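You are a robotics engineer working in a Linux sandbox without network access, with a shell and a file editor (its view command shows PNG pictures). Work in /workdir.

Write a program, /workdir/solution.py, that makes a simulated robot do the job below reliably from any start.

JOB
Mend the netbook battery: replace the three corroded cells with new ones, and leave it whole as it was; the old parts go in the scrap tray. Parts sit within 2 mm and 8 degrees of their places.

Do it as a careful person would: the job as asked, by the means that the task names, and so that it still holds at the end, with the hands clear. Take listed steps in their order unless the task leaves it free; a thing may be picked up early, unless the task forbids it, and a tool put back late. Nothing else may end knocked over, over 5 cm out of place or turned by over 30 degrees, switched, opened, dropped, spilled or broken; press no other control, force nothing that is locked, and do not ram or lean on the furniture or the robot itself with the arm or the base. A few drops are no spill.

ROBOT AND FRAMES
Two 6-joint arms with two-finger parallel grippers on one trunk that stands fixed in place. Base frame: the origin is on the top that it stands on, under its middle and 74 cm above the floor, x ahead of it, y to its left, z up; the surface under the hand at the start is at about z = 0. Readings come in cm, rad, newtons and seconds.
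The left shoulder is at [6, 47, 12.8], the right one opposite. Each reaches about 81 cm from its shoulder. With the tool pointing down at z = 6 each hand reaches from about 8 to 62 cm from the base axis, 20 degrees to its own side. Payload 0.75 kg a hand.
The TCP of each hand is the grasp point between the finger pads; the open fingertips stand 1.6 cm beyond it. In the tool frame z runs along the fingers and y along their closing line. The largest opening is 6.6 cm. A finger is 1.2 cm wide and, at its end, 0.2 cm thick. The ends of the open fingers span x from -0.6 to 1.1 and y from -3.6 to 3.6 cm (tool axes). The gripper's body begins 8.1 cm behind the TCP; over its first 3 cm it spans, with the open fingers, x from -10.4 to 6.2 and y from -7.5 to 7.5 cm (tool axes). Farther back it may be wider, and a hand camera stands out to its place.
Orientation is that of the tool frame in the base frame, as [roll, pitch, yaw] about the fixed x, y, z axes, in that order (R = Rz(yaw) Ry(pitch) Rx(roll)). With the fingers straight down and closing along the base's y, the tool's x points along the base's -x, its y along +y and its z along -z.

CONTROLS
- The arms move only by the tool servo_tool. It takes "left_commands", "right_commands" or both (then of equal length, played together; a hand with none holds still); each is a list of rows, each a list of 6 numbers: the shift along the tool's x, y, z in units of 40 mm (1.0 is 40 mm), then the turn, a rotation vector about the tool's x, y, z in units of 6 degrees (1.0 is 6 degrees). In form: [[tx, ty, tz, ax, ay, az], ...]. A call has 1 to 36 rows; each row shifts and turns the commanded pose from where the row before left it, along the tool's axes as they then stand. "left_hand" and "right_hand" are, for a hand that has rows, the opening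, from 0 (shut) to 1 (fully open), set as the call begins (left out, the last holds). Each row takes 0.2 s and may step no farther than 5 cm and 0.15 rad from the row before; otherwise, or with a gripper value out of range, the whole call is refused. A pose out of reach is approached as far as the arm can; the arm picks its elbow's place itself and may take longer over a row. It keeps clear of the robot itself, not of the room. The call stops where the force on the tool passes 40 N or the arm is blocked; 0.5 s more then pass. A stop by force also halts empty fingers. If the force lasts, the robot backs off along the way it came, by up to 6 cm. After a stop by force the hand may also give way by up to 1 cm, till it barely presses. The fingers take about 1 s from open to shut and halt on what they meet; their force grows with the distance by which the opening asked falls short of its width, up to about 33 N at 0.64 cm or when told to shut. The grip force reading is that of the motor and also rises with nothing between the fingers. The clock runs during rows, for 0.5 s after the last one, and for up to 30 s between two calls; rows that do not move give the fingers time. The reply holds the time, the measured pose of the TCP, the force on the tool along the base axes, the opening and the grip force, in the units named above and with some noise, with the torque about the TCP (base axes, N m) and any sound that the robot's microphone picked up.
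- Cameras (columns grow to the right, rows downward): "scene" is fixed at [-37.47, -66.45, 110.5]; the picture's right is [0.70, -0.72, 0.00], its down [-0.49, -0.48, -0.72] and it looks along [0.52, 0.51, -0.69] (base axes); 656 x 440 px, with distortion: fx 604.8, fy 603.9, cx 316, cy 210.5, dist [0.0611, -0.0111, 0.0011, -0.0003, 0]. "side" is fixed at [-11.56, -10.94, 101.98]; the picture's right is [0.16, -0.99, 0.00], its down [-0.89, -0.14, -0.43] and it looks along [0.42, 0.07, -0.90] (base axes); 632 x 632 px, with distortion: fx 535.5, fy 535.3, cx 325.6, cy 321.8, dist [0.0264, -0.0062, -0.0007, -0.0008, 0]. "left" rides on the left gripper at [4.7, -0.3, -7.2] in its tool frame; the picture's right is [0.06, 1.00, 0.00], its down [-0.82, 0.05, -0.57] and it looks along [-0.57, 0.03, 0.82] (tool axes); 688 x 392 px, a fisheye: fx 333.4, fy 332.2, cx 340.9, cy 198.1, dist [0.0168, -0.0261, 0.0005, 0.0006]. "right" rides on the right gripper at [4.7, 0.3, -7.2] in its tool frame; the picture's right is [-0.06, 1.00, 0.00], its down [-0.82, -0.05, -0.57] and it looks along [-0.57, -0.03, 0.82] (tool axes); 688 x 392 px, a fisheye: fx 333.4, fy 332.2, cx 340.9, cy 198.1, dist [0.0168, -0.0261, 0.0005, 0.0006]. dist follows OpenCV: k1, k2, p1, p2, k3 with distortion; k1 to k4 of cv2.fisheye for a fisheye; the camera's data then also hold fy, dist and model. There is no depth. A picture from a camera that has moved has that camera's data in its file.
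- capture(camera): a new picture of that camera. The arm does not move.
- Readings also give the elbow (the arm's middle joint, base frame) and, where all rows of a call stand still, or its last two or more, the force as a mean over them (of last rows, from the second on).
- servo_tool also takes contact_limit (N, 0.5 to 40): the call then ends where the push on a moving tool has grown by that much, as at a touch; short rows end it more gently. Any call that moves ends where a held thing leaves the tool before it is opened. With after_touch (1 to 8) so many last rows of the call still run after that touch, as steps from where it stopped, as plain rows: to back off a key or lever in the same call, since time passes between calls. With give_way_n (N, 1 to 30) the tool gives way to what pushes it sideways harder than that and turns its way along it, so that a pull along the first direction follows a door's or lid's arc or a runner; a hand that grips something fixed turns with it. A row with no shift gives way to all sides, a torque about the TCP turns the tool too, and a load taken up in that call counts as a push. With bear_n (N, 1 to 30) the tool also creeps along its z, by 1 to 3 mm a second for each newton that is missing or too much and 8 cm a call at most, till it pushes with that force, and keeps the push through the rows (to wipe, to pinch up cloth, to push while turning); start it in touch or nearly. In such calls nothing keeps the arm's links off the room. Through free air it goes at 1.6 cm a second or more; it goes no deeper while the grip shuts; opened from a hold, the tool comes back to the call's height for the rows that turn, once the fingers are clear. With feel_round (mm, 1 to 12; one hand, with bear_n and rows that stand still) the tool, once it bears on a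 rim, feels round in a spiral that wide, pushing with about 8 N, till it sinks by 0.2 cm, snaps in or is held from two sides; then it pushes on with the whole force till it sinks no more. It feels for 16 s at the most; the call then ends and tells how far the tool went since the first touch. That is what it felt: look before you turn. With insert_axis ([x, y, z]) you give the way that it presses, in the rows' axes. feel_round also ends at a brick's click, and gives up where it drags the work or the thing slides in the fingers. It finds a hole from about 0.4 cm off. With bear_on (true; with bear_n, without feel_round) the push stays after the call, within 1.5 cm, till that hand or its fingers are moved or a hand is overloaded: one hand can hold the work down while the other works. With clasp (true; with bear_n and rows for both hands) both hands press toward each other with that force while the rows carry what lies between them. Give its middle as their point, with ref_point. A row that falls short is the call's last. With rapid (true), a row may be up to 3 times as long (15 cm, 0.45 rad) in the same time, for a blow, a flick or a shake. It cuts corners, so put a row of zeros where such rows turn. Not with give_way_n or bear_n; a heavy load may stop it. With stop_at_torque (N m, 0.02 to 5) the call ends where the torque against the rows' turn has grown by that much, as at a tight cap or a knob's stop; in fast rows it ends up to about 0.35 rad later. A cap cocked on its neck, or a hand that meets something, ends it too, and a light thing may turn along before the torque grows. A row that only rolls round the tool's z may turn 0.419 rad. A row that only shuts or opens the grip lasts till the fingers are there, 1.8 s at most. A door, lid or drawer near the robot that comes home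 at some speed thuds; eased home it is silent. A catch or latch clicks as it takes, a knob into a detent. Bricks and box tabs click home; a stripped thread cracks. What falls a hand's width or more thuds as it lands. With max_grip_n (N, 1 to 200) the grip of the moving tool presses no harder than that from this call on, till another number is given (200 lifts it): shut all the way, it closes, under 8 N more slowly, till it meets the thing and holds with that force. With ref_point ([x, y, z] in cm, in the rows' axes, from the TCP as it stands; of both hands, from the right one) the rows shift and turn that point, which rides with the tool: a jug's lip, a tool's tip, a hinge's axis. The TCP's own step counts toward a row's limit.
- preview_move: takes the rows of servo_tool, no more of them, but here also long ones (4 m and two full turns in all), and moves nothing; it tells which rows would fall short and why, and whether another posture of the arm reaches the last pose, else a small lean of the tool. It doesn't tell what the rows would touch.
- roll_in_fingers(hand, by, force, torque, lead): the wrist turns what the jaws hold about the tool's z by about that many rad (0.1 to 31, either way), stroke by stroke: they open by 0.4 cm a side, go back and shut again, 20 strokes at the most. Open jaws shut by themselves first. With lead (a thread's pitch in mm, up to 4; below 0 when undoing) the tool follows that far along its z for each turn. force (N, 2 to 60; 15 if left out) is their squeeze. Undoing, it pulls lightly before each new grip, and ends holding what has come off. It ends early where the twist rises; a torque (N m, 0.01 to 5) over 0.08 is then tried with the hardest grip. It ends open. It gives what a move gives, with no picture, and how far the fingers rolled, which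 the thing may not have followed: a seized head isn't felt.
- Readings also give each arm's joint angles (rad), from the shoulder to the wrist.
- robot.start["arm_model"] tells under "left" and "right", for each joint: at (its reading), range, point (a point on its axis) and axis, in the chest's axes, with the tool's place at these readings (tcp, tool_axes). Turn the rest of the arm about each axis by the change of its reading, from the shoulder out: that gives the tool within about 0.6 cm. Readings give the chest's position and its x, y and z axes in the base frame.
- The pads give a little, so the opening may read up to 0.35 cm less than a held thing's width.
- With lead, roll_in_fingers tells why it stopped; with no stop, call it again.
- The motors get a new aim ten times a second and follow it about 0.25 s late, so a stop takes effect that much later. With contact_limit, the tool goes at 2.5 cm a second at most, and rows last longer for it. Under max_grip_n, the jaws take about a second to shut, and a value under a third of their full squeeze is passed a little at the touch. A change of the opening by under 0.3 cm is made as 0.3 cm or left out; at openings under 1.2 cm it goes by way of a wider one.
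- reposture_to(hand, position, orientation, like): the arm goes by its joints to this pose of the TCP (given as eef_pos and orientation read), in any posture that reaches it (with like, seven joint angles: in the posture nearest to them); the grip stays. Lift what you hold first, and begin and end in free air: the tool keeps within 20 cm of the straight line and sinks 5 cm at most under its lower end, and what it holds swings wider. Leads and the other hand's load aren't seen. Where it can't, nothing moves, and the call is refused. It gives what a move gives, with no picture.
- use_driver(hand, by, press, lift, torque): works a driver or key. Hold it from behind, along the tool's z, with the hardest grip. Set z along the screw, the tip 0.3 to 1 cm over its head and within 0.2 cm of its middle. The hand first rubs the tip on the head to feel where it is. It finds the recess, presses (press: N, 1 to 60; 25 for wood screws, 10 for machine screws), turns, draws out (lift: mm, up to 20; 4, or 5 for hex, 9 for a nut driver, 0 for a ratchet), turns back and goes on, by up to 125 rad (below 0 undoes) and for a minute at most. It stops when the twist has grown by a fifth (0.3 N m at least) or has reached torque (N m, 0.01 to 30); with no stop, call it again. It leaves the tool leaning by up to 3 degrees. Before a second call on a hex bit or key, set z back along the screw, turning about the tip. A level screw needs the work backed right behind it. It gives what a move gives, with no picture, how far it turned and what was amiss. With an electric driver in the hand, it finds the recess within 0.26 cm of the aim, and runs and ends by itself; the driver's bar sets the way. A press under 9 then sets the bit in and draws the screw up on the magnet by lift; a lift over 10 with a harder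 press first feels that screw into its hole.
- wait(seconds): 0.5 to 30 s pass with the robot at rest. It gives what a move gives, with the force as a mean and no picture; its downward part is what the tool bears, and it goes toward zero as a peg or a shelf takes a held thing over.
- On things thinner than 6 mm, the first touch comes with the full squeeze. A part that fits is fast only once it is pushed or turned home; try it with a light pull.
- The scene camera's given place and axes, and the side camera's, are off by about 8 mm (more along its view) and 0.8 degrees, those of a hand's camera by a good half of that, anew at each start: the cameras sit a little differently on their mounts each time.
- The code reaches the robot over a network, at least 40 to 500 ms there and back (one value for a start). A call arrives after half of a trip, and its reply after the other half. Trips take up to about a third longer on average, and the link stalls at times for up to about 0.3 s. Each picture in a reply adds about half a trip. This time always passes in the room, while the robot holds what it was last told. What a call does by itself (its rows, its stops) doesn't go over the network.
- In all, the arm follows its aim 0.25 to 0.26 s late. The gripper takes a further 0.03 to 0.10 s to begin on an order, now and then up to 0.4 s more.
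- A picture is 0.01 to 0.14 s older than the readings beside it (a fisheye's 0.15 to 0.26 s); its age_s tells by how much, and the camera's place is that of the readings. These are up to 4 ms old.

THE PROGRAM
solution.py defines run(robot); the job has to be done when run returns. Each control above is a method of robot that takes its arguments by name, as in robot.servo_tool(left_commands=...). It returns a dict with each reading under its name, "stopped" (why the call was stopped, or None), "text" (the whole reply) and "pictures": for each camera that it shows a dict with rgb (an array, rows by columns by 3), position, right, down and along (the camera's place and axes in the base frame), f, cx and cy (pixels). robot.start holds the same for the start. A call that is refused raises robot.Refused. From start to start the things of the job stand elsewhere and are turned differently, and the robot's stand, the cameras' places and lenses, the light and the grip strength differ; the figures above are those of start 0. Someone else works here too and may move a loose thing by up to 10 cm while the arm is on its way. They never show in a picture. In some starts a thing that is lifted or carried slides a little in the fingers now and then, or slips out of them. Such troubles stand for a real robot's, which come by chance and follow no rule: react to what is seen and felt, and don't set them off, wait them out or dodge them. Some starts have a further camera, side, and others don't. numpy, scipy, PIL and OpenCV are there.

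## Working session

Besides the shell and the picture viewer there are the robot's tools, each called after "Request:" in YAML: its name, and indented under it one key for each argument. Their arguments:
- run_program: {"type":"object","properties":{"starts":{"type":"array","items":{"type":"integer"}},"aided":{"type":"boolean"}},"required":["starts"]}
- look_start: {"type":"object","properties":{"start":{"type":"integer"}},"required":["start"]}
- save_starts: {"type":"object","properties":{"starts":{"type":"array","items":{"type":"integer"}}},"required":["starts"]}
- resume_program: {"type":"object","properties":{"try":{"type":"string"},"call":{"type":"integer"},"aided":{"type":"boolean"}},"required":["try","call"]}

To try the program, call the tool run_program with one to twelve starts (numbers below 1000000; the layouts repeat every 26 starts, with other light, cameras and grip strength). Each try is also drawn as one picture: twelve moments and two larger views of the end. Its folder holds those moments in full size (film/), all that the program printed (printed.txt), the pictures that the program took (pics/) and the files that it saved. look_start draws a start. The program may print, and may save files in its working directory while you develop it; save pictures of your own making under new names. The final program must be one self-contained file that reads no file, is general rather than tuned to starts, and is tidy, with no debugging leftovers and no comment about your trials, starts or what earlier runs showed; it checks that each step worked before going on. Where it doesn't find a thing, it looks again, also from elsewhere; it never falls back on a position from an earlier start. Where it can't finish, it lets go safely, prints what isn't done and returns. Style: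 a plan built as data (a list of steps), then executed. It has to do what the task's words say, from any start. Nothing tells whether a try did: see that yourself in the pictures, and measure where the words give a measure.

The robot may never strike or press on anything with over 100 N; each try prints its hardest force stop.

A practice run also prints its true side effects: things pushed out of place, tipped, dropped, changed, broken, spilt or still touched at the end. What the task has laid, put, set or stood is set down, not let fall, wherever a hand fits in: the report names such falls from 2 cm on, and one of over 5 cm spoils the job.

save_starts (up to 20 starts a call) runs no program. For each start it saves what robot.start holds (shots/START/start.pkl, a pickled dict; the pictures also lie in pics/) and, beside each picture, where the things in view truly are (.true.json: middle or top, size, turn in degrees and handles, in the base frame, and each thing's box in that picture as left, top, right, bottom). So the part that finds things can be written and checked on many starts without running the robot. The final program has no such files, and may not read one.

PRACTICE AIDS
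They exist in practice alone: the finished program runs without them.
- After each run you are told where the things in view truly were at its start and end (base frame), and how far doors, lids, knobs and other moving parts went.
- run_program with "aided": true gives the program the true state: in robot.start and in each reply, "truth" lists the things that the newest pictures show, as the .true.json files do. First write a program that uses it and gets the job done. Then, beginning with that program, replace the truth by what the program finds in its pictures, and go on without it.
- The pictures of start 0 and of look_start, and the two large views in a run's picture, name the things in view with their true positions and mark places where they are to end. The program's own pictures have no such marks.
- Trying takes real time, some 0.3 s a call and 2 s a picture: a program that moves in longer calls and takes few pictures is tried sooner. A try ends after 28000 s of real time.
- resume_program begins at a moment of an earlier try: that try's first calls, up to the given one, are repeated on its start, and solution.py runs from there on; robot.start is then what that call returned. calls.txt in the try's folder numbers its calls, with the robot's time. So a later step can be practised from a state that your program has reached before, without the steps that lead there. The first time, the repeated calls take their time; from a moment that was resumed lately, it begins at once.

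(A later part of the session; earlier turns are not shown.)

```bash
cd /workdir; ls; ls src dev runs; wc -l src/*.py; cat src/00_head.py src/10_geometry.py src/20_vision.py
```

```text
__pycache__
dev
pics
runs
shots
solution.py
src
start0
view
dev:
base.py
e1.py
e10.py
e11.py
e2.py
e3.py
e4.py
e5.py
e6.py
e7.py
e8.py
e9.py
err.pkl
err2.pkl
id1.py
id2.py
id3.py
id4.py
lib.py
logger.py
mk.sh
mont.py
rig0.py
t1.py
t10.py
t11.py
t12.py
t13.py
t14.py
t15.py
t16.py
t17.py
t2.py
t3.py
t4.py
t5.py
t6.py
t7.py
t8.py
t9.py
tools.py
vis0.py

runs:
003_start0
004_start0
005_start0
006_start0
007_start0
007_start26
007_start52
008_start0
009_start0
010_start0
011_start0
012_start14
012_start21
012_start3
012_start8
013_start27
013_start28
013_start32
013_start33
013_start37
013_start40
013_start42
013_start45

src:
00_head.py
10_geometry.py
20_vision.py
25_hand.py
30_models.py
40_arm.py
50_table.py
    7 src/00_head.py
   59 src/10_geometry.py
  283 src/20_vision.py
   31 src/25_hand.py
   84 src/30_models.py
  222 src/40_arm.py
  135 src/50_table.py
  821 total
import copy

import cv2
import numpy as np
from scipy.optimize import least_squares
from scipy.spatial.transform import Rotation

# ---------------------------------------------------------------- geometry

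X, Y, Z = np.eye(3)
inv = np.linalg.inv
norm = np.linalg.norm


def turn(axis, degrees):
    return Rotation.from_rotvec(np.radians(degrees) * np.asarray(axis, float)).as_matrix()


def pose(R=np.eye(3), p=(0, 0, 0)):
    T = np.eye(4)
    T[:3, :3], T[:3, 3] = R, p
    return T


def shift(x=0.0, y=0.0, z=0.0):
    return pose(p=(x, y, z))


def flat(x, y, yaw, z=0.0):
    return pose(turn(Z, yaw), (x, y, z))


def from_twist(v):
    return pose(Rotation.from_rotvec(v[3:]).as_matrix(), v[:3])


def to_twist(T):
    return np.r_[T[:3, 3], Rotation.from_matrix(T[:3, :3]).as_rotvec()]


def apply(T, points):
    return np.asarray(points, float) @ T[:3, :3].T + T[:3, 3]


def unit(v):
    return v / (norm(v, axis=-1, keepdims=True) + 1e-12)


def yaw_of(T):
    return np.degrees(np.arctan2(T[1, 0], T[0, 0]))


def wrap(degrees, period=360.0):
    return (degrees + period / 2) % period - period / 2


def levelled(T, z=0.0):
    """The pose laid flat at height z."""
    return flat(T[0, 3], T[1, 3], yaw_of(T), z)


def spread(cm, degrees):
    """Standard deviations of a pose, as a twist."""
    return np.r_[np.broadcast_to(cm, 3), np.radians(np.broadcast_to(degrees, 3))]


# ---------------------------------------------------------------- pictures

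WOOD = np.array([165.0, 140.0, 92.0])
# Each kind of edge: colour weights that read higher inside than outside, and the least step.
EDGE_KINDS = {
    "dark": ((-1.0, 0.0, 0.55), 14),
    "finger": ((-1.0, -0.3, 0.3), 25),
    "white": ((0.2, 0.3, 0.5), 25),
    "green": ((-1.0, 1.0, 0.0), 12),
    "red": ((1.0, -1.0, 0.0), 25),
    "gold": ((1.0, 0.3, -0.6), 25),
    "brown": ((0.0, -1.0, -0.3), 20),
}


class View:
    """A picture with its lens model; T is the camera's stated pose in the base frame."""

    def __init__(self, picture):
        self.raw = np.asarray(picture["rgb"], np.float32)
        self.rgb = self.raw
        self.size = np.array(self.raw.shape[1::-1])
        self.f = np.array([picture["f"], picture.get("fy", picture["f"])])
        self.c = np.array([picture["cx"], picture["cy"]])
        self.k = np.r_[picture.get("dist", []), np.zeros(5)][:5]
        self.fisheye = picture.get("model") == "fisheye"
        axes = np.c_[picture["right"], picture["down"], picture["along"]]
        self.T = pose(Rotation.from_matrix(axes).as_matrix(), picture["position"])
        self.hidden = np.zeros(self.raw.shape[:2], bool)

    def balance(self, gain=np.ones(3)):
        """Gives the table top its usual colour; keeps the gain given where too little of it shows."""
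        v, u = np.mgrid[2:self.size[1]:8, 2:self.size[0]:8]
        uv = np.stack([u, v], -1)
        downward = self.rays(uv) @ self.T[2, :3] < -0.6
        px = self.raw[v, u][downward & self.sees(uv)]
        r, g, b = px.T + 1
        wood = (r > 60) & (g / r > 0.62) & (g / r < 1.04) & (b / g < 0.84) & (b / g > 0.36)
        if wood.sum() > 150:
            gain = WOOD / np.median(px[wood], axis=0)
        self.rgb = (self.raw * gain).astype(np.float32)
        return gain

    def _bend(self, m):
        k = self.k
        r2 = (m * m).sum(-1, keepdims=True)
        if self.fisheye:
            return m * (1 + r2 * (k[0] + r2 * (k[1] + r2 * (k[2] + r2 * k[3]))))
        skew = 2 * m.prod(-1, keepdims=True) * k[[2, 3]] + (r2 + 2 * m * m) * k[[3, 2]]
        return m * (1 + r2 * (k[0] + r2 * (k[1] + r2 * k[4]))) + skew

    def project(self, P):
        """Pixels of points given in the camera's frame."""
        if self.fisheye:
            r = norm(P[..., :2], axis=-1, keepdims=True) + 1e-9
            m = P[..., :2] / r * np.minimum(np.arctan2(r, P[..., 2:]), 1.6)
        else:
            m = np.clip(P[..., :2] / np.maximum(P[..., 2:], 1e-3), -1.3, 1.3)
        return self._bend(m) * self.f + self.c

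    def rays(self, uv):
        target = (np.asarray(uv, float) - self.c) / self.f
        m = target.copy()
        for _ in range(8):
            m += target - self._bend(m)
        if self.fisheye:
            angle = norm(m, axis=-1, keepdims=True) + 1e-9
            return np.concatenate([m / angle * np.sin(angle), np.cos(angle)], -1)
        return unit(np.concatenate([m, np.ones_like(m[..., :1])], -1))

    def sees(self, uv, margin=3):
        """Which pixels lie in the picture and are not behind the fingers."""
        inside = ((uv > margin) & (uv < self.size - 1 - margin)).all(-1)
        if self.fisheye:
            inside &= norm((uv - self.c) / self.f, axis=-1) < 1.0
        ij = np.clip(np.rint(uv).astype(int), 0, self.size - 1)
        return inside & ~self.hidden[ij[..., 1], ij[..., 0]]

    def without(self, T, boxes):
        """This view with a thing at T (in the camera's frame) blanked out."""
        mask = self.hidden.astype(np.uint8)
        for lo, hi in boxes:
            cuts = np.linspace(lo[0], hi[0], int(hi[0] - lo[0]) + 2)
            for ends in zip(cuts, cuts[1:]):
                corners = [(x, y, z) for x in ends for y in (lo[1], hi[1]) for z in (lo[2], hi[2])]
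                hull = cv2.convexHull(np.rint(self.project(apply(T, corners))).astype(np.int32))
                cv2.fillConvexPoly(mask, hull, 1)
                cv2.polylines(mask, [hull], True, 1, 5)
        view = copy.copy(self)
        view.hidden = mask > 0
        return view

    def sample(self, uv):
        flat_uv = uv.reshape(-1, uv.shape[-2], 2).astype(np.float32)
        colours = cv2.remap(self.rgb, flat_uv[..., 0], flat_uv[..., 1], cv2.INTER_LINEAR,
                            borderMode=cv2.BORDER_REPLICATE)
        return colours.reshape(uv.shape[:-1] + (3,))


class Edges:
    """Points on a thing's edges, each with its tangent, its inward direction and its kind."""

    def __init__(self, P=(), along=(), inward=(), kind=()):
        self.P, self.along, self.inward = (np.reshape(a, (-1, 3)).astype(float) for a in (P, along, inward))
        self.kind = np.broadcast_to(np.asarray(kind, "U8"), len(self.P))

    def __add__(self, other):
        return Edges(*(np.concatenate([getattr(self, a), getattr(other, a)])
                       for a in ("P", "along", "inward", "kind")))

    def __getitem__(self, keep):
        return Edges(self.P[keep], self.along[keep], self.inward[keep], self.kind[keep])

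    def __len__(self):
        return len(self.P)


def line(a, b, inward, kind, step=0.3, trim=0.12):
    a, b = np.array(a, float), np.array(b, float)
    length = norm(b - a)
    n = max(1, int(round(length / step)))
    trim = min(trim / length, 0.4)
    t = trim + (1 - 2 * trim) * (np.arange(n) + 0.5) / n
    return Edges(a + t[:, None] * (b - a), np.tile((b - a) / length, (n, 1)), np.tile(inward, (n, 1)), kind)


def rectangle(x0, x1, y0, y1, z, kind, step=0.3, end_step=0.15):
    return (line((x0, y0, z), (x1, y0, z), Y, kind, step) + line((x0, y1, z), (x1, y1, z), -Y, kind, step)
            + line((x0, y0, z), (x0, y1, z), X, kind, end_step)
            + line((x1, y0, z), (x1, y1, z), -X, kind, end_step))


def arc(centre, u, v, radius, kind, count=16, inward=None, angles=(0, 360)):
    a = np.radians(angles[0] + (angles[1] - angles[0]) * (np.arange(count) + 0.5) / count)[:, None]
    out = np.cos(a) * u + np.sin(a) * v
    inward = -out if inward is None else np.tile(inward, (count, 1))
    return Edges(centre + radius * out, np.cos(a) * v - np.sin(a) * u, inward, kind)


def box(x, y, z):
    """A box from three ranges; a single number stands for plus and minus that much."""
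    return np.array([(-r, r) if np.isscalar(r) else sorted(r) for r in (x, y, z)], float).T


def box_entry(eye, points, boxes):
    """Where the sight line to each point first enters a box, as a share of the way there."""
    first = np.full(len(points), np.inf)
    d = points - eye
    d = np.where(np.abs(d) < 1e-9, 1e-9, d)
    for lo, hi in boxes:
        a, b = (lo - eye) / d, (hi - eye) / d
        near, far = np.minimum(a, b).max(1), np.maximum(a, b).min(1)
        first = np.where((near < far) & (far > 0), np.minimum(first, near), first)
    return first


def outline(boxes, eye, kind, others=(), step=0.4, end_step=0.15):
    """The edges of these boxes that stand out against the background, seen from eye."""
    edges = Edges()
    for lo, hi in boxes:
        for axis in range(3):
            i, j = (axis + 1) % 3, (axis + 2) % 3
            for si, sj in ((0, 0), (0, 1), (1, 0), (1, 1)):
                a = lo.copy()
                a[i], a[j] = (lo, hi)[si][i], (lo, hi)[sj][j]
                ni, nj = np.eye(3)[i] * (2 * si - 1), np.eye(3)[j] * (2 * sj - 1)
                if (ni @ (eye - a) > 0) != (nj @ (eye - a) > 0):
                    b = a.copy()
                    b[axis] = hi[axis]
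                    edges += line(a, b, -(ni + nj), kind, end_step if axis else step)
    sight = edges.P - eye
    out = unit(np.cross(edges.along, sight))
    out *= -np.sign((out * edges.inward).sum(1, keepdims=True))
    edges.inward = -out
    clear = np.ones(len(edges), bool)
    for gap in (0.001, 0.012):
        beside = edges.P + out * gap * norm(sight, axis=1, keepdims=True)
        clear &= np.isinf(box_entry(eye, beside, list(boxes) + list(others)))
    return edges[clear]


def unhidden(edges, eye, boxes, margin=0.1):
    """The edge points that these boxes do not cover."""
    keep = np.ones(len(edges), bool)
    for side in (-margin, 0, margin):
        keep &= box_entry(eye, edges.P + side * unit(edges.inward), boxes) > 0.997
    return edges[keep]


def edge_profiles(view, T, edges, reach):
    """How strongly the picture shows each edge at every pixel along its normal."""
    P = apply(T, edges.P)
    uv = view.project(P)
    tangent = unit(view.project(P + 0.01 * edges.along @ T[:3, :3].T) - uv)
    normal = tangent[:, ::-1] * (1, -1)
    inward = view.project(P + 0.01 * edges.inward @ T[:3, :3].T) - uv
    normal *= np.where((normal * inward).sum(1, keepdims=True) > 0, -1, 1)
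    steps = np.arange(-reach - 3, reach + 4)
    track = uv[:, None] + steps[None, :, None] * normal[:, None]
    colours = sum(view.sample(track + side * tangent[:, None]) for side in (-1.2, 0, 1.2)) / 3
    weights = np.array([EDGE_KINDS[k][0] for k in edges.kind])
    least = np.array([EDGE_KINDS[k][1] for k in edges.kind])[:, None]
    level = np.einsum("nsc,nc->ns", colours, weights)
    slope = level[:, 2:-4] - level[:, 4:-2] + 0.5 * (level[:, 1:-5] - level[:, 5:-1])
    step = level[:, :-6] - level[:, 6:]
    dark = np.isin(edges.kind, ("dark", "finger"))[:, None]
    grey = np.abs(colours[:, :-6, 0] - colours[:, :-6, 2])
    fitting = np.where(dark, np.clip((42 - grey) / 18, 0, 1) * np.clip((150 - colours[:, :-6, 1]) / 30, 0, 1), 1)
    strength = np.clip(slope / least, 0, None) * (step > least) * fitting * view.sees(track[:, 3:-3])
    return uv, normal, slope, strength


def pixel_jacobian(view, T, edges, uv, normal):
    """Pixels that each edge point moves along its normal for a twist in the thing's frame."""
    moves = [np.broadcast_to(e, edges.P.shape) for e in np.eye(3)] + [np.cross(e, edges.P) for e in np.eye(3)]
    return np.stack([((view.project(apply(T, edges.P + 1e-4 * m)) - uv) * normal).sum(1) / 1e-4
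                     for m in moves], 1)


class Fit:
    """A thing's pose in the camera's frame, the share of its edges found, and the pose's covariance."""

    def __init__(self, T, share=0.0, count=0, cov=np.eye(6)):
        self.T, self.share, self.count, self.cov = T, share, count, cov
        self.sd = np.sqrt(np.diag(cov))


def visible_edges(view, T, model):
    edges = model(inv(T)[:3, 3])
    return edges[view.sees(view.project(apply(T, edges.P)))]


def search_pose(view, T, model, ranges):
    """The best pose on a grid of twists round T; ranges gives (half range, step) by twist index."""
    edges = visible_edges(view, T, model)
    if len(edges) < 8:
        return T
    grids = np.meshgrid(*[np.arange(-round(r / s), round(r / s) + 1) * s for r, s in ranges.values()])
    twists = np.zeros((grids[0].size, 6))
    twists[:, list(ranges)] = np.stack([g.ravel() for g in grids], 1)
    uv, normal, _, _ = edge_profiles(view, T, edges, 0)
    moved = twists @ pixel_jacobian(view, T, edges, uv, normal).T
    reach = int(min(np.abs(moved).max(), 90)) + 1
    strength = np.minimum(edge_profiles(view, T, edges, reach)[3], 2.5).astype(np.float32)
    strength = cv2.GaussianBlur(cv2.dilate(strength, np.ones((1, 3))), (9, 1), 2)
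    index = np.clip(np.rint(moved).astype(int) + reach, 0, 2 * reach)
    score = strength[np.arange(len(edges)), index].sum(1)
    return T @ from_twist(twists[score.argmax()])


def find_edges(view, T, edges, reach):
    """The offset in pixels of the likeliest picture edge from each model edge."""
    uv, normal, slope, strength = edge_profiles(view, T, edges, reach + 1)
    offsets = np.arange(-reach, reach + 1)
    peak = (slope[:, 1:-1] >= slope[:, :-2]) & (slope[:, 1:-1] >= slope[:, 2:])
    score = np.sqrt(strength[:, 1:-1]) * peak * np.exp(-0.5 * (offsets / (0.8 * reach)) ** 2)
    rows, best = np.arange(len(edges)), score.argmax(1)
    a, b, c = (slope[rows, best + i] for i in range(3))
    offset = offsets[best] + np.clip(0.5 * (a - c) / np.minimum(a - 2 * b + c, -1e-6), -0.5, 0.5)
    return uv, normal, offset, score[rows, best] > 0.3


def fit_pose(view, prior, model, sd, start=None, reaches=(12, 8, 5, 3, 3)):
    """Refines a pose on the picture's edges; sd says how far it may stray from the prior."""
    T = prior if start is None else start
    for reach in reaches:
        edges = visible_edges(view, T, model)
        if len(edges) < 8:
            return Fit(T)
        uv, normal, offset, found = find_edges(view, T, edges, reach)
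        J = pixel_jacobian(view, T, edges, uv, normal)
        strayed, step = to_twist(inv(prior) @ T), np.zeros(6)
        for scale in np.geomspace(reach, max(0.5, reach / 6), 5):
            w = found / (1 + ((offset - J @ step) / scale) ** 2) ** 2 / 1.5
            H = J.T @ (J * w[:, None]) + np.diag(sd ** -2.0)
            step = np.linalg.solve(H, J.T @ (w * offset) - strayed / sd ** 2)
        T = T @ from_twist(step)
    good = found & (np.abs(offset - J @ step) < 1.2)
    lengthwise = np.abs(edges.along[:, 0]) > 0.7
    share = min([good.mean()] + [good[group].mean() for group in (lengthwise, ~lengthwise) if group.sum() > 8])
    return Fit(T, share, int(good.sum()), inv(H))
```

```bash
cd /workdir; cat src/25_hand.py src/30_models.py src/40_arm.py
```

```text
# ---------------------------------------------------------------- the hand as its camera sees it

TIP = np.array([0.44, 0.0, 1.45])  # middle of the fingertips, in the tool frame
FINGER_SHAPE = np.array([(-0.1, 0, 1.425), (0.98, -0.14, 1.425), (1.78, 0.97, -2), (2.1, 1.5, -3.5),
                         (2.4, 1.4, -3.9), (2.5, 4.4, -4.3), (2.5, 6, -6), (-1.5, 6, -7), (-1.5, 0, -7),
                         (-1.12, 0, -4.5), (-0.69, 0, -2)])


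def open_fingers(eye):
    edges = Edges()
    for side in (-1, 1):
        tip, top, back, root, knee = (FINGER_SHAPE[[0, 1, 2, 9, 10]] + 3.3 * Y) * (1, side, 1)
        edges += (line(tip, tip + 1.08 * X, -Z, "finger", 0.06) + line(tip, knee, X, "finger", 0.15)
                  + line(knee, root, X, "finger", 0.2) + line(top, back, -X, "finger", 0.15))
    return edges


def fit_mount(view, stated):
    """The camera's true pose in the tool frame, from a picture of the open fingers."""
    found = search_pose(view, inv(stated), open_fingers, {0: (1.4, 0.08), 1: (1.2, 0.08), 2: (1.6, 0.12)})
    fit = fit_pose(view, inv(stated), open_fingers, spread(0.4, 0.4), found)
    return inv(fit.T), fit.share


def finger_mask(view, mount, opening):
    mask = np.zeros(view.raw.shape[:2], np.uint8)
    rim = np.concatenate([np.linspace(a, b, 6)[:-1] for a, b in zip(FINGER_SHAPE, np.roll(FINGER_SHAPE, -1, 0))])
    for side in (-1, 1):
        uv = view.project(apply(inv(mount), (rim + opening / 2 * Y) * (1, side, 1)))
        cv2.fillPoly(mask, [np.rint(uv).astype(np.int32)], 1)
    return cv2.dilate(mask, np.ones((5, 5))) > 0
# ---------------------------------------------------------------- the parts
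# Each part's x runs along it, towards the plus end. A cell's origin is its middle, the others' their underside.

CELL_RADIUS, CAP_RADIUS, CELL_END, CELL_BAND = 0.9, 0.66, 3.25, 2.5
SEAT_X, SEAT_Z = (6.9, 0.0, -6.9), 1.18
BOARD_SEAT, LID_SEAT = shift(z=2.1), shift(z=0.9)

CELL_BOXES = [box(3.25, CELL_RADIUS, CELL_RADIUS)]
PLATE, BLOCK = box(7.92, 0.9, (0, 0.15)), box(1.5, 0.705, (0.15, 0.93))
LID_BOXES = [box(11.1, 1.79, (0, 2.45))]
EARS = [box((11 * end, 13.58 * end), 1.275, (0, 0.85)) for end in (-1, 1)]
END_WALLS = [box((10.35 * end, 10.79 * end), 1.52, (0, 1.76)) for end in (-1, 1)]
CASE_BOXES = [box(11.1, 1.795, (0, 0.85))] + EARS + END_WALLS
PACK_BOXES = [box(11.1, 1.79, (0, 3.35))] + EARS
DIVIDERS = [box((x - 0.15, x + 0.15), 0.85, (0, 2.2)) for x in (-3.45, 3.45)]
TRAY_BOXES = [box(5.5, 6.5, (1.0, 2.4))]
SIDE_WALLS = [box(11.1, (1.0 * side, 1.8 * side), (0, 1.0)) for side in (-1, 1)]


def label(z):
    return rectangle(-6.03, 6.03, -1.317, 1.317, z, "white")


def plus_mark(x, arm=0.495, half=0.147, z=0.26):
    edges, centre = Edges(), np.array([x, 0, z])
    for u, v in ((X, Y), (-X, Y), (Y, X), (-Y, X)):
        edges += line(centre + arm * u - half * v, centre + arm * u + half * v, -u, "red", 0.1, 0.07)
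        for side in (-v, v):
            edges += line(centre + half * (u + side), centre + arm * u + half * side, -side, "red", 0.1, 0.07)
    return edges


def pole_marks(x, poles):
    minus = x - 2.28 * poles
    return plus_mark(x + 2.28 * poles) + rectangle(minus - 0.507, minus + 0.507, -0.146, 0.146, 0.26, "white", 0.15, 0.1)


def pack_model(eye):
    return outline(PACK_BOXES, eye, "dark") + label(3.45)


def lid_model(eye):
    return outline(LID_BOXES, eye, "dark") + label(2.55)


def case_model(contents, poles=0):
    """The open case with these boxes in it; poles is the sign of x at each seat's plus mark, or 0 for no marks."""
    contents = contents + DIVIDERS
    marks = sum((pole_marks(x, poles) for x in SEAT_X if poles), Edges())
    return lambda eye: (outline(CASE_BOXES, eye, "dark", contents)
                        + unhidden(marks, eye, contents + END_WALLS + SIDE_WALLS))


def tray_model(eye):
    edges = outline(TRAY_BOXES, eye, "red", step=0.3, end_step=0.3)
    return edges[(np.abs(edges.P[:, :2]) < TRAY_BOXES[0][1, :2] - 1.2).any(1)]


def board_model(eye):
    rings = sum((arc(np.array([x, 0, 0.15]), X, Y, 0.46, "gold", 20) for x in (-3.45, 3.45)), Edges())
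    return (unhidden(outline([PLATE], eye, "green") + rings, eye, [BLOCK])
            + outline([BLOCK], eye, "white", step=0.2, end_step=0.12))


def cell_model(wrapper):
    """A cell whose wrapper shows edges of this kind."""

    def model(eye):
        up = unit(eye * (0, 1, 1))
        across = np.cross(up, X)
        limb = np.degrees(np.arccos(min(CELL_RADIUS / norm(eye[1:]), 0.9)))
        edges = arc(CELL_BAND * X, up, across, CELL_RADIUS, "red", 12, X, (20 - limb, limb - 20))
        for angle in np.radians((-limb, limb)):
            out = np.cos(angle) * up + np.sin(angle) * across
            ends = [x * X + CELL_RADIUS * out for x in (-CELL_END, CELL_BAND, CELL_END)]
            edges += line(ends[0], ends[1], -out, wrapper, 0.2) + line(ends[1], ends[2], -out, "red", 0.15)
        near_half = (20 - limb, limb - 20)
        edges += arc(CELL_END * X, up, across, CELL_RADIUS - 0.02, "red", 12, -X,
                     (limb + 20, 340 - limb) if eye[0] > CELL_END else near_half)
        edges += arc(-CELL_END * X, up, across, CAP_RADIUS if eye[0] < -CELL_END - 1 else CELL_RADIUS - 0.02,
                     wrapper, 12, X, near_half)
        return edges

    return model
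# ---------------------------------------------------------------- arms

JOINTS = [0, 1, 3, 4, 5, 6]  # the third entry of a joint list is not a joint on these arms
DOWN = np.diag([-1.0, 1.0, -1.0])
FULL_OPENING = 6.6
STIFFNESS = np.array([65.0, 260.0, 230.0, 18.0, 55.0, 15.0])  # N m per rad


class Trouble(Exception):
    """A step did not work."""


def grasp(point, yaw=0.0, lean=0.0, side_lean=0.0):
    """The tool pose that has the fingertips' middle at this point.

    The camera stands out towards yaw + 180 degrees; lean tips the wrist towards yaw."""
    R = turn(Z, yaw) @ turn(X, side_lean) @ turn(Y, lean) @ DOWN
    return pose(R, np.asarray(point, float) - R @ TIP)


class Chain:
    """An arm's kinematics."""

    def __init__(self, model, chest):
        self.zero, self.range, points, axes = (np.array(model[k], float)[JOINTS]
                                               for k in ("at", "range", "point", "axis"))
        self.points, self.axes = points + chest, unit(axes)
        self.tool = pose(Rotation.from_matrix(np.transpose(model["tool_axes"])).as_matrix(), model["tcp"] + chest)
        self.shoulder = self.points[1]
        self.roll_sign = np.sign(self.axes[5] @ self.tool[:3, 2])

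    def forward(self, q):
        """The tool's pose, the Jacobian, and a point on each joint's axis."""
        turns = Rotation.from_rotvec(self.axes * (q - self.zero)[:, None]).as_matrix()
        T, axes, points = np.eye(4), [], []
        for R, axis, point in zip(turns, self.axes, self.points):
            axes.append(T[:3, :3] @ axis)
            points.append(apply(T, point))
            T = T @ pose(R, point - R @ point)
        T = T @ self.tool
        return T, np.vstack([np.cross(axes, T[:3, 3] - points).T, np.transpose(axes)]), np.array(points)

    def corrected(self, errors):
        """This chain with an offset in each joint and a twist at the tool."""
        chain = copy.copy(self)
        chain.zero, chain.tool = self.zero - errors[:6], self.tool @ from_twist(errors[6:12])
        return chain

    def solve(self, target, q=None):
        """Joint angles for a tool pose, near q or else with the elbow up; None if there are none."""
        fresh = q is None
        if fresh:
            out = target[:3, 3] - 20 * target[:3, 2] - self.shoulder
            q = np.array([self.axes[0, 2] * np.arctan2(out[1], out[0]), 0.2, 1.7, 0.0, 1.2, 0.0])
            q[5] = self.roll_sign * np.radians(yaw_of(inv(self.forward(q)[0]) @ target))
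        for _ in range(30):
            T, J, _ = self.forward(q)
            error = np.r_[target[:3, 3] - T[:3, 3], Rotation.from_matrix(target[:3, :3] @ T[:3, :3].T).as_rotvec()]
            if np.abs(error).max() < 1e-4:
                return np.r_[q[:5], wrap(q[5], 2 * np.pi)] if fresh else q
            step = np.linalg.lstsq(J, error, rcond=None)[0]
            q = q + step / max(1.0, np.abs(step).max() / 0.4)
        return None

    def room(self, q):
        """How far these angles stay from the joints' ends, a stretched elbow and a straight wrist."""
        if q is None:
            return -np.inf
        return min((q - self.range[:, 0]).min(), (self.range[:, 1] - q).min(), q[2] - 0.3, q[4] - 0.15)

    def path(self, q, target, cm, degrees):
        """Joint angles along a straight line to the target, with the wrist rolling the way it can."""
        end = self.solve(target)
        if self.room(end) < 0.01:
            raise Trouble("a pose is out of reach")
        first, last = (self.forward(np.r_[a[:5], 0.0])[0] for a in (q, end))
        start = self.forward(q)[0]
        swing = Rotation.from_matrix(first[:3, :3].T @ last[:3, :3]).as_rotvec()
        roll = self.roll_sign * (end[5] - q[5])
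        angle = np.degrees(norm(swing + roll * Z))
        count = int(max(norm(target[:3, 3] - start[:3, 3]) / cm, angle / degrees)) + 1
        path = []
        for t in np.arange(1, count + 1) / count:
            R = first[:3, :3] @ Rotation.from_rotvec(t * swing).as_matrix()
            R = R @ turn(Z, np.degrees(self.roll_sign * q[5] + t * roll))
            q_next = self.solve(pose(R, (1 - t) * start[:3, 3] + t * target[:3, 3]), path[-1] if path else q)
            if q_next is None:
                raise Trouble("the way to a pose is out of reach")
            path.append(q_next)
        return path


class Arm:
    """One arm and its camera.

    motors is the chain as the readings give it, body the chain as it truly is. A running estimate of
    each joint's sag and friction lets a move land on its target."""

    def __init__(self, robot, readings, side):
        self.robot, self.readings, self.side = robot, readings, side
        self.motors = self.body = Chain(readings["arm_model"][side], np.array(readings["chest position"]))
        self.aim = self.read_pose
        self.lag = np.c_[np.zeros(6), [2, 12, 9, 3, 4, 3]] * 1e-3
        self.lag_cov = np.tile(np.diag([6e-3, 1.5e-3]) ** 2, (6, 1, 1))
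        self.stated_mount = self.mount = inv(self.read_pose) @ View(readings["pictures"][side]).T
        self.gain = np.ones(3)
        self.heard = ""

    def reading(self, name):
        return np.array(self.readings[f"{self.side}_{name}"], float)

    @property
    def read_pose(self):
        return pose(Rotation.from_euler("xyz", self.reading("orientation")).as_matrix(), self.reading("eef_pos"))

    def angles(self, read_pose):
        q = self.reading("joint angles")[JOINTS]
        solved = self.motors.solve(read_pose, q)
        return q if solved is None else solved

    @property
    def q(self):
        return self.angles(self.read_pose)

    @property
    def pose(self):
        return self.body.forward(self.q)[0]

    @property
    def opening(self):
        return float(self.reading("opening"))

    def reaches(self, *targets, margin=0.08):
        return all(self.body.room(self.body.solve(target)) > margin for target in targets)

    def play(self, aims, opening=None, **options):
        """Leads the commanded pose through these poses; tells whether all rows were played."""
        if opening is not None:
            options[self.side + "_hand"] = float(np.clip(opening / FULL_OPENING, 0, 1))
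        rows = []
        for aim in aims:
            twist = to_twist(inv(self.aim) @ aim)
            parts = int(max(norm(twist[:3]) / 4.8, norm(twist[3:]) / 0.145)) + 1
            for i in range(parts):
                back = Rotation.from_rotvec(-twist[3:] * i / parts)
                row = np.r_[back.apply(twist[:3]) / 4, np.degrees(twist[3:]) / 6] / parts
                rows.append(np.round(row, 7).tolist())
            self.aim = aim
        for i in range(0, len(rows), 36):
            reply = self.robot.servo_tool(**{self.side + "_commands": rows[i:i + 36]}, **options)
            self.readings.update(reply)
            self.heard += " ".join(text for text in reply["text"].splitlines() if text.startswith("heard"))
            if reply["stopped"] or "out of reach" in reply["text"]:
                self.aim = self.read_pose
                return False
        return True

    def move(self, *targets, cm=3.0, degrees=7.0, rest=2, free=True, **options):
        """Moves along straight lines through the targets; free says that nothing is touched on the way."""
        path, aims, sense = [self.q], [], np.zeros(6)
        for target in targets:
            path += self.body.path(path[-1], target, cm, degrees)
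        for before, q in zip(path, path[1:]):
            sense = np.clip(sense + (q - before) / 0.002, -1, 1)
            aimed = q + self.lag[:, 0] + sense * self.lag[:, 1]
            aims.append(self.motors.forward(aimed)[0])
        whole = self.play(aims + aims[-1:] * rest, **options)
        if whole and free:
            self.learn(aimed - self.q, sense, min(norm(path[-1] - path[0]), 1.0))
        return whole

    def learn(self, lag, sense, travel):
        for j in range(6):
            cov = self.lag_cov[j] + np.diag([0.7e-3 + 8e-3 * travel, 0.5e-3 * travel]) ** 2
            h = np.array([1.0, sense[j]])
            noise = 2.5e-3 + (1 - abs(sense[j])) * self.lag[j, 1]
            gain = cov @ h / (h @ cov @ h + noise ** 2)
            self.lag[j] += gain * np.clip(lag[j] - h @ self.lag[j], -0.02, 0.02)
            self.lag[j, 1] = np.clip(self.lag[j, 1], 1e-3, 25e-3)
            self.lag_cov[j] = cov - np.outer(gain, h @ cov)

    def push(self, force, rows=2):
        """Shifts the commanded pose by what makes the soft joints push with that much more force."""
        q = self.q
        step = self.body.forward(q)[1][:3].T @ force / 100 / STIFFNESS
        aimed = self.angles(self.aim)
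        return self.play([self.motors.forward(aimed + step * (i + 1) / rows)[0] for i in range(rows)])

    def grip(self, opening, rows=1, **options):
        self.play([self.aim] * rows, opening, **options)
        return self.opening

    def look(self):
        return self.view_of(self.robot.capture(camera=self.side)["pictures"][self.side])

    def view_of(self, picture):
        view = View(picture)
        view.q = self.angles(view.T @ inv(self.stated_mount))
        self.place(view)
        view.hidden = finger_mask(view, self.mount, self.opening)
        self.gain = view.balance(self.gain)
        return view

    def place(self, view):
        view.tool = self.body.forward(view.q)[0]
        view.T = view.tool @ self.mount

    def calibrate(self, sightings, place, known):
        """Finds the arm's errors from (view, fit) pairs of one thing that lies flat at about this place.

        Returns the thing's place and how badly the pairs agree, in standard deviations."""
        scale = np.r_[np.radians([1, 1, 1, 3, 3, 3]), spread(0.1, 0.3), np.array([1, 1, 2]) * (0.1 if known else 5)]
        weights = [np.linalg.cholesky(inv(fit.cov + np.diag(spread(0.03, 0.08) ** 2))).T for _, fit in sightings]

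        def misfit(x):
            body, back = self.motors.corrected(x * scale), inv(place @ flat(*(x * scale)[12:]))
            return np.concatenate([x] + [w @ to_twist(back @ body.forward(view.q)[0] @ self.mount @ fit.T)
                                         for w, (view, fit) in zip(weights, sightings)])

        x = least_squares(misfit, np.zeros(15)).x
        self.body = self.motors.corrected(x * scale)
        return place @ flat(*(x * scale)[12:]), np.sqrt(np.mean(misfit(x)[15:] ** 2))
```

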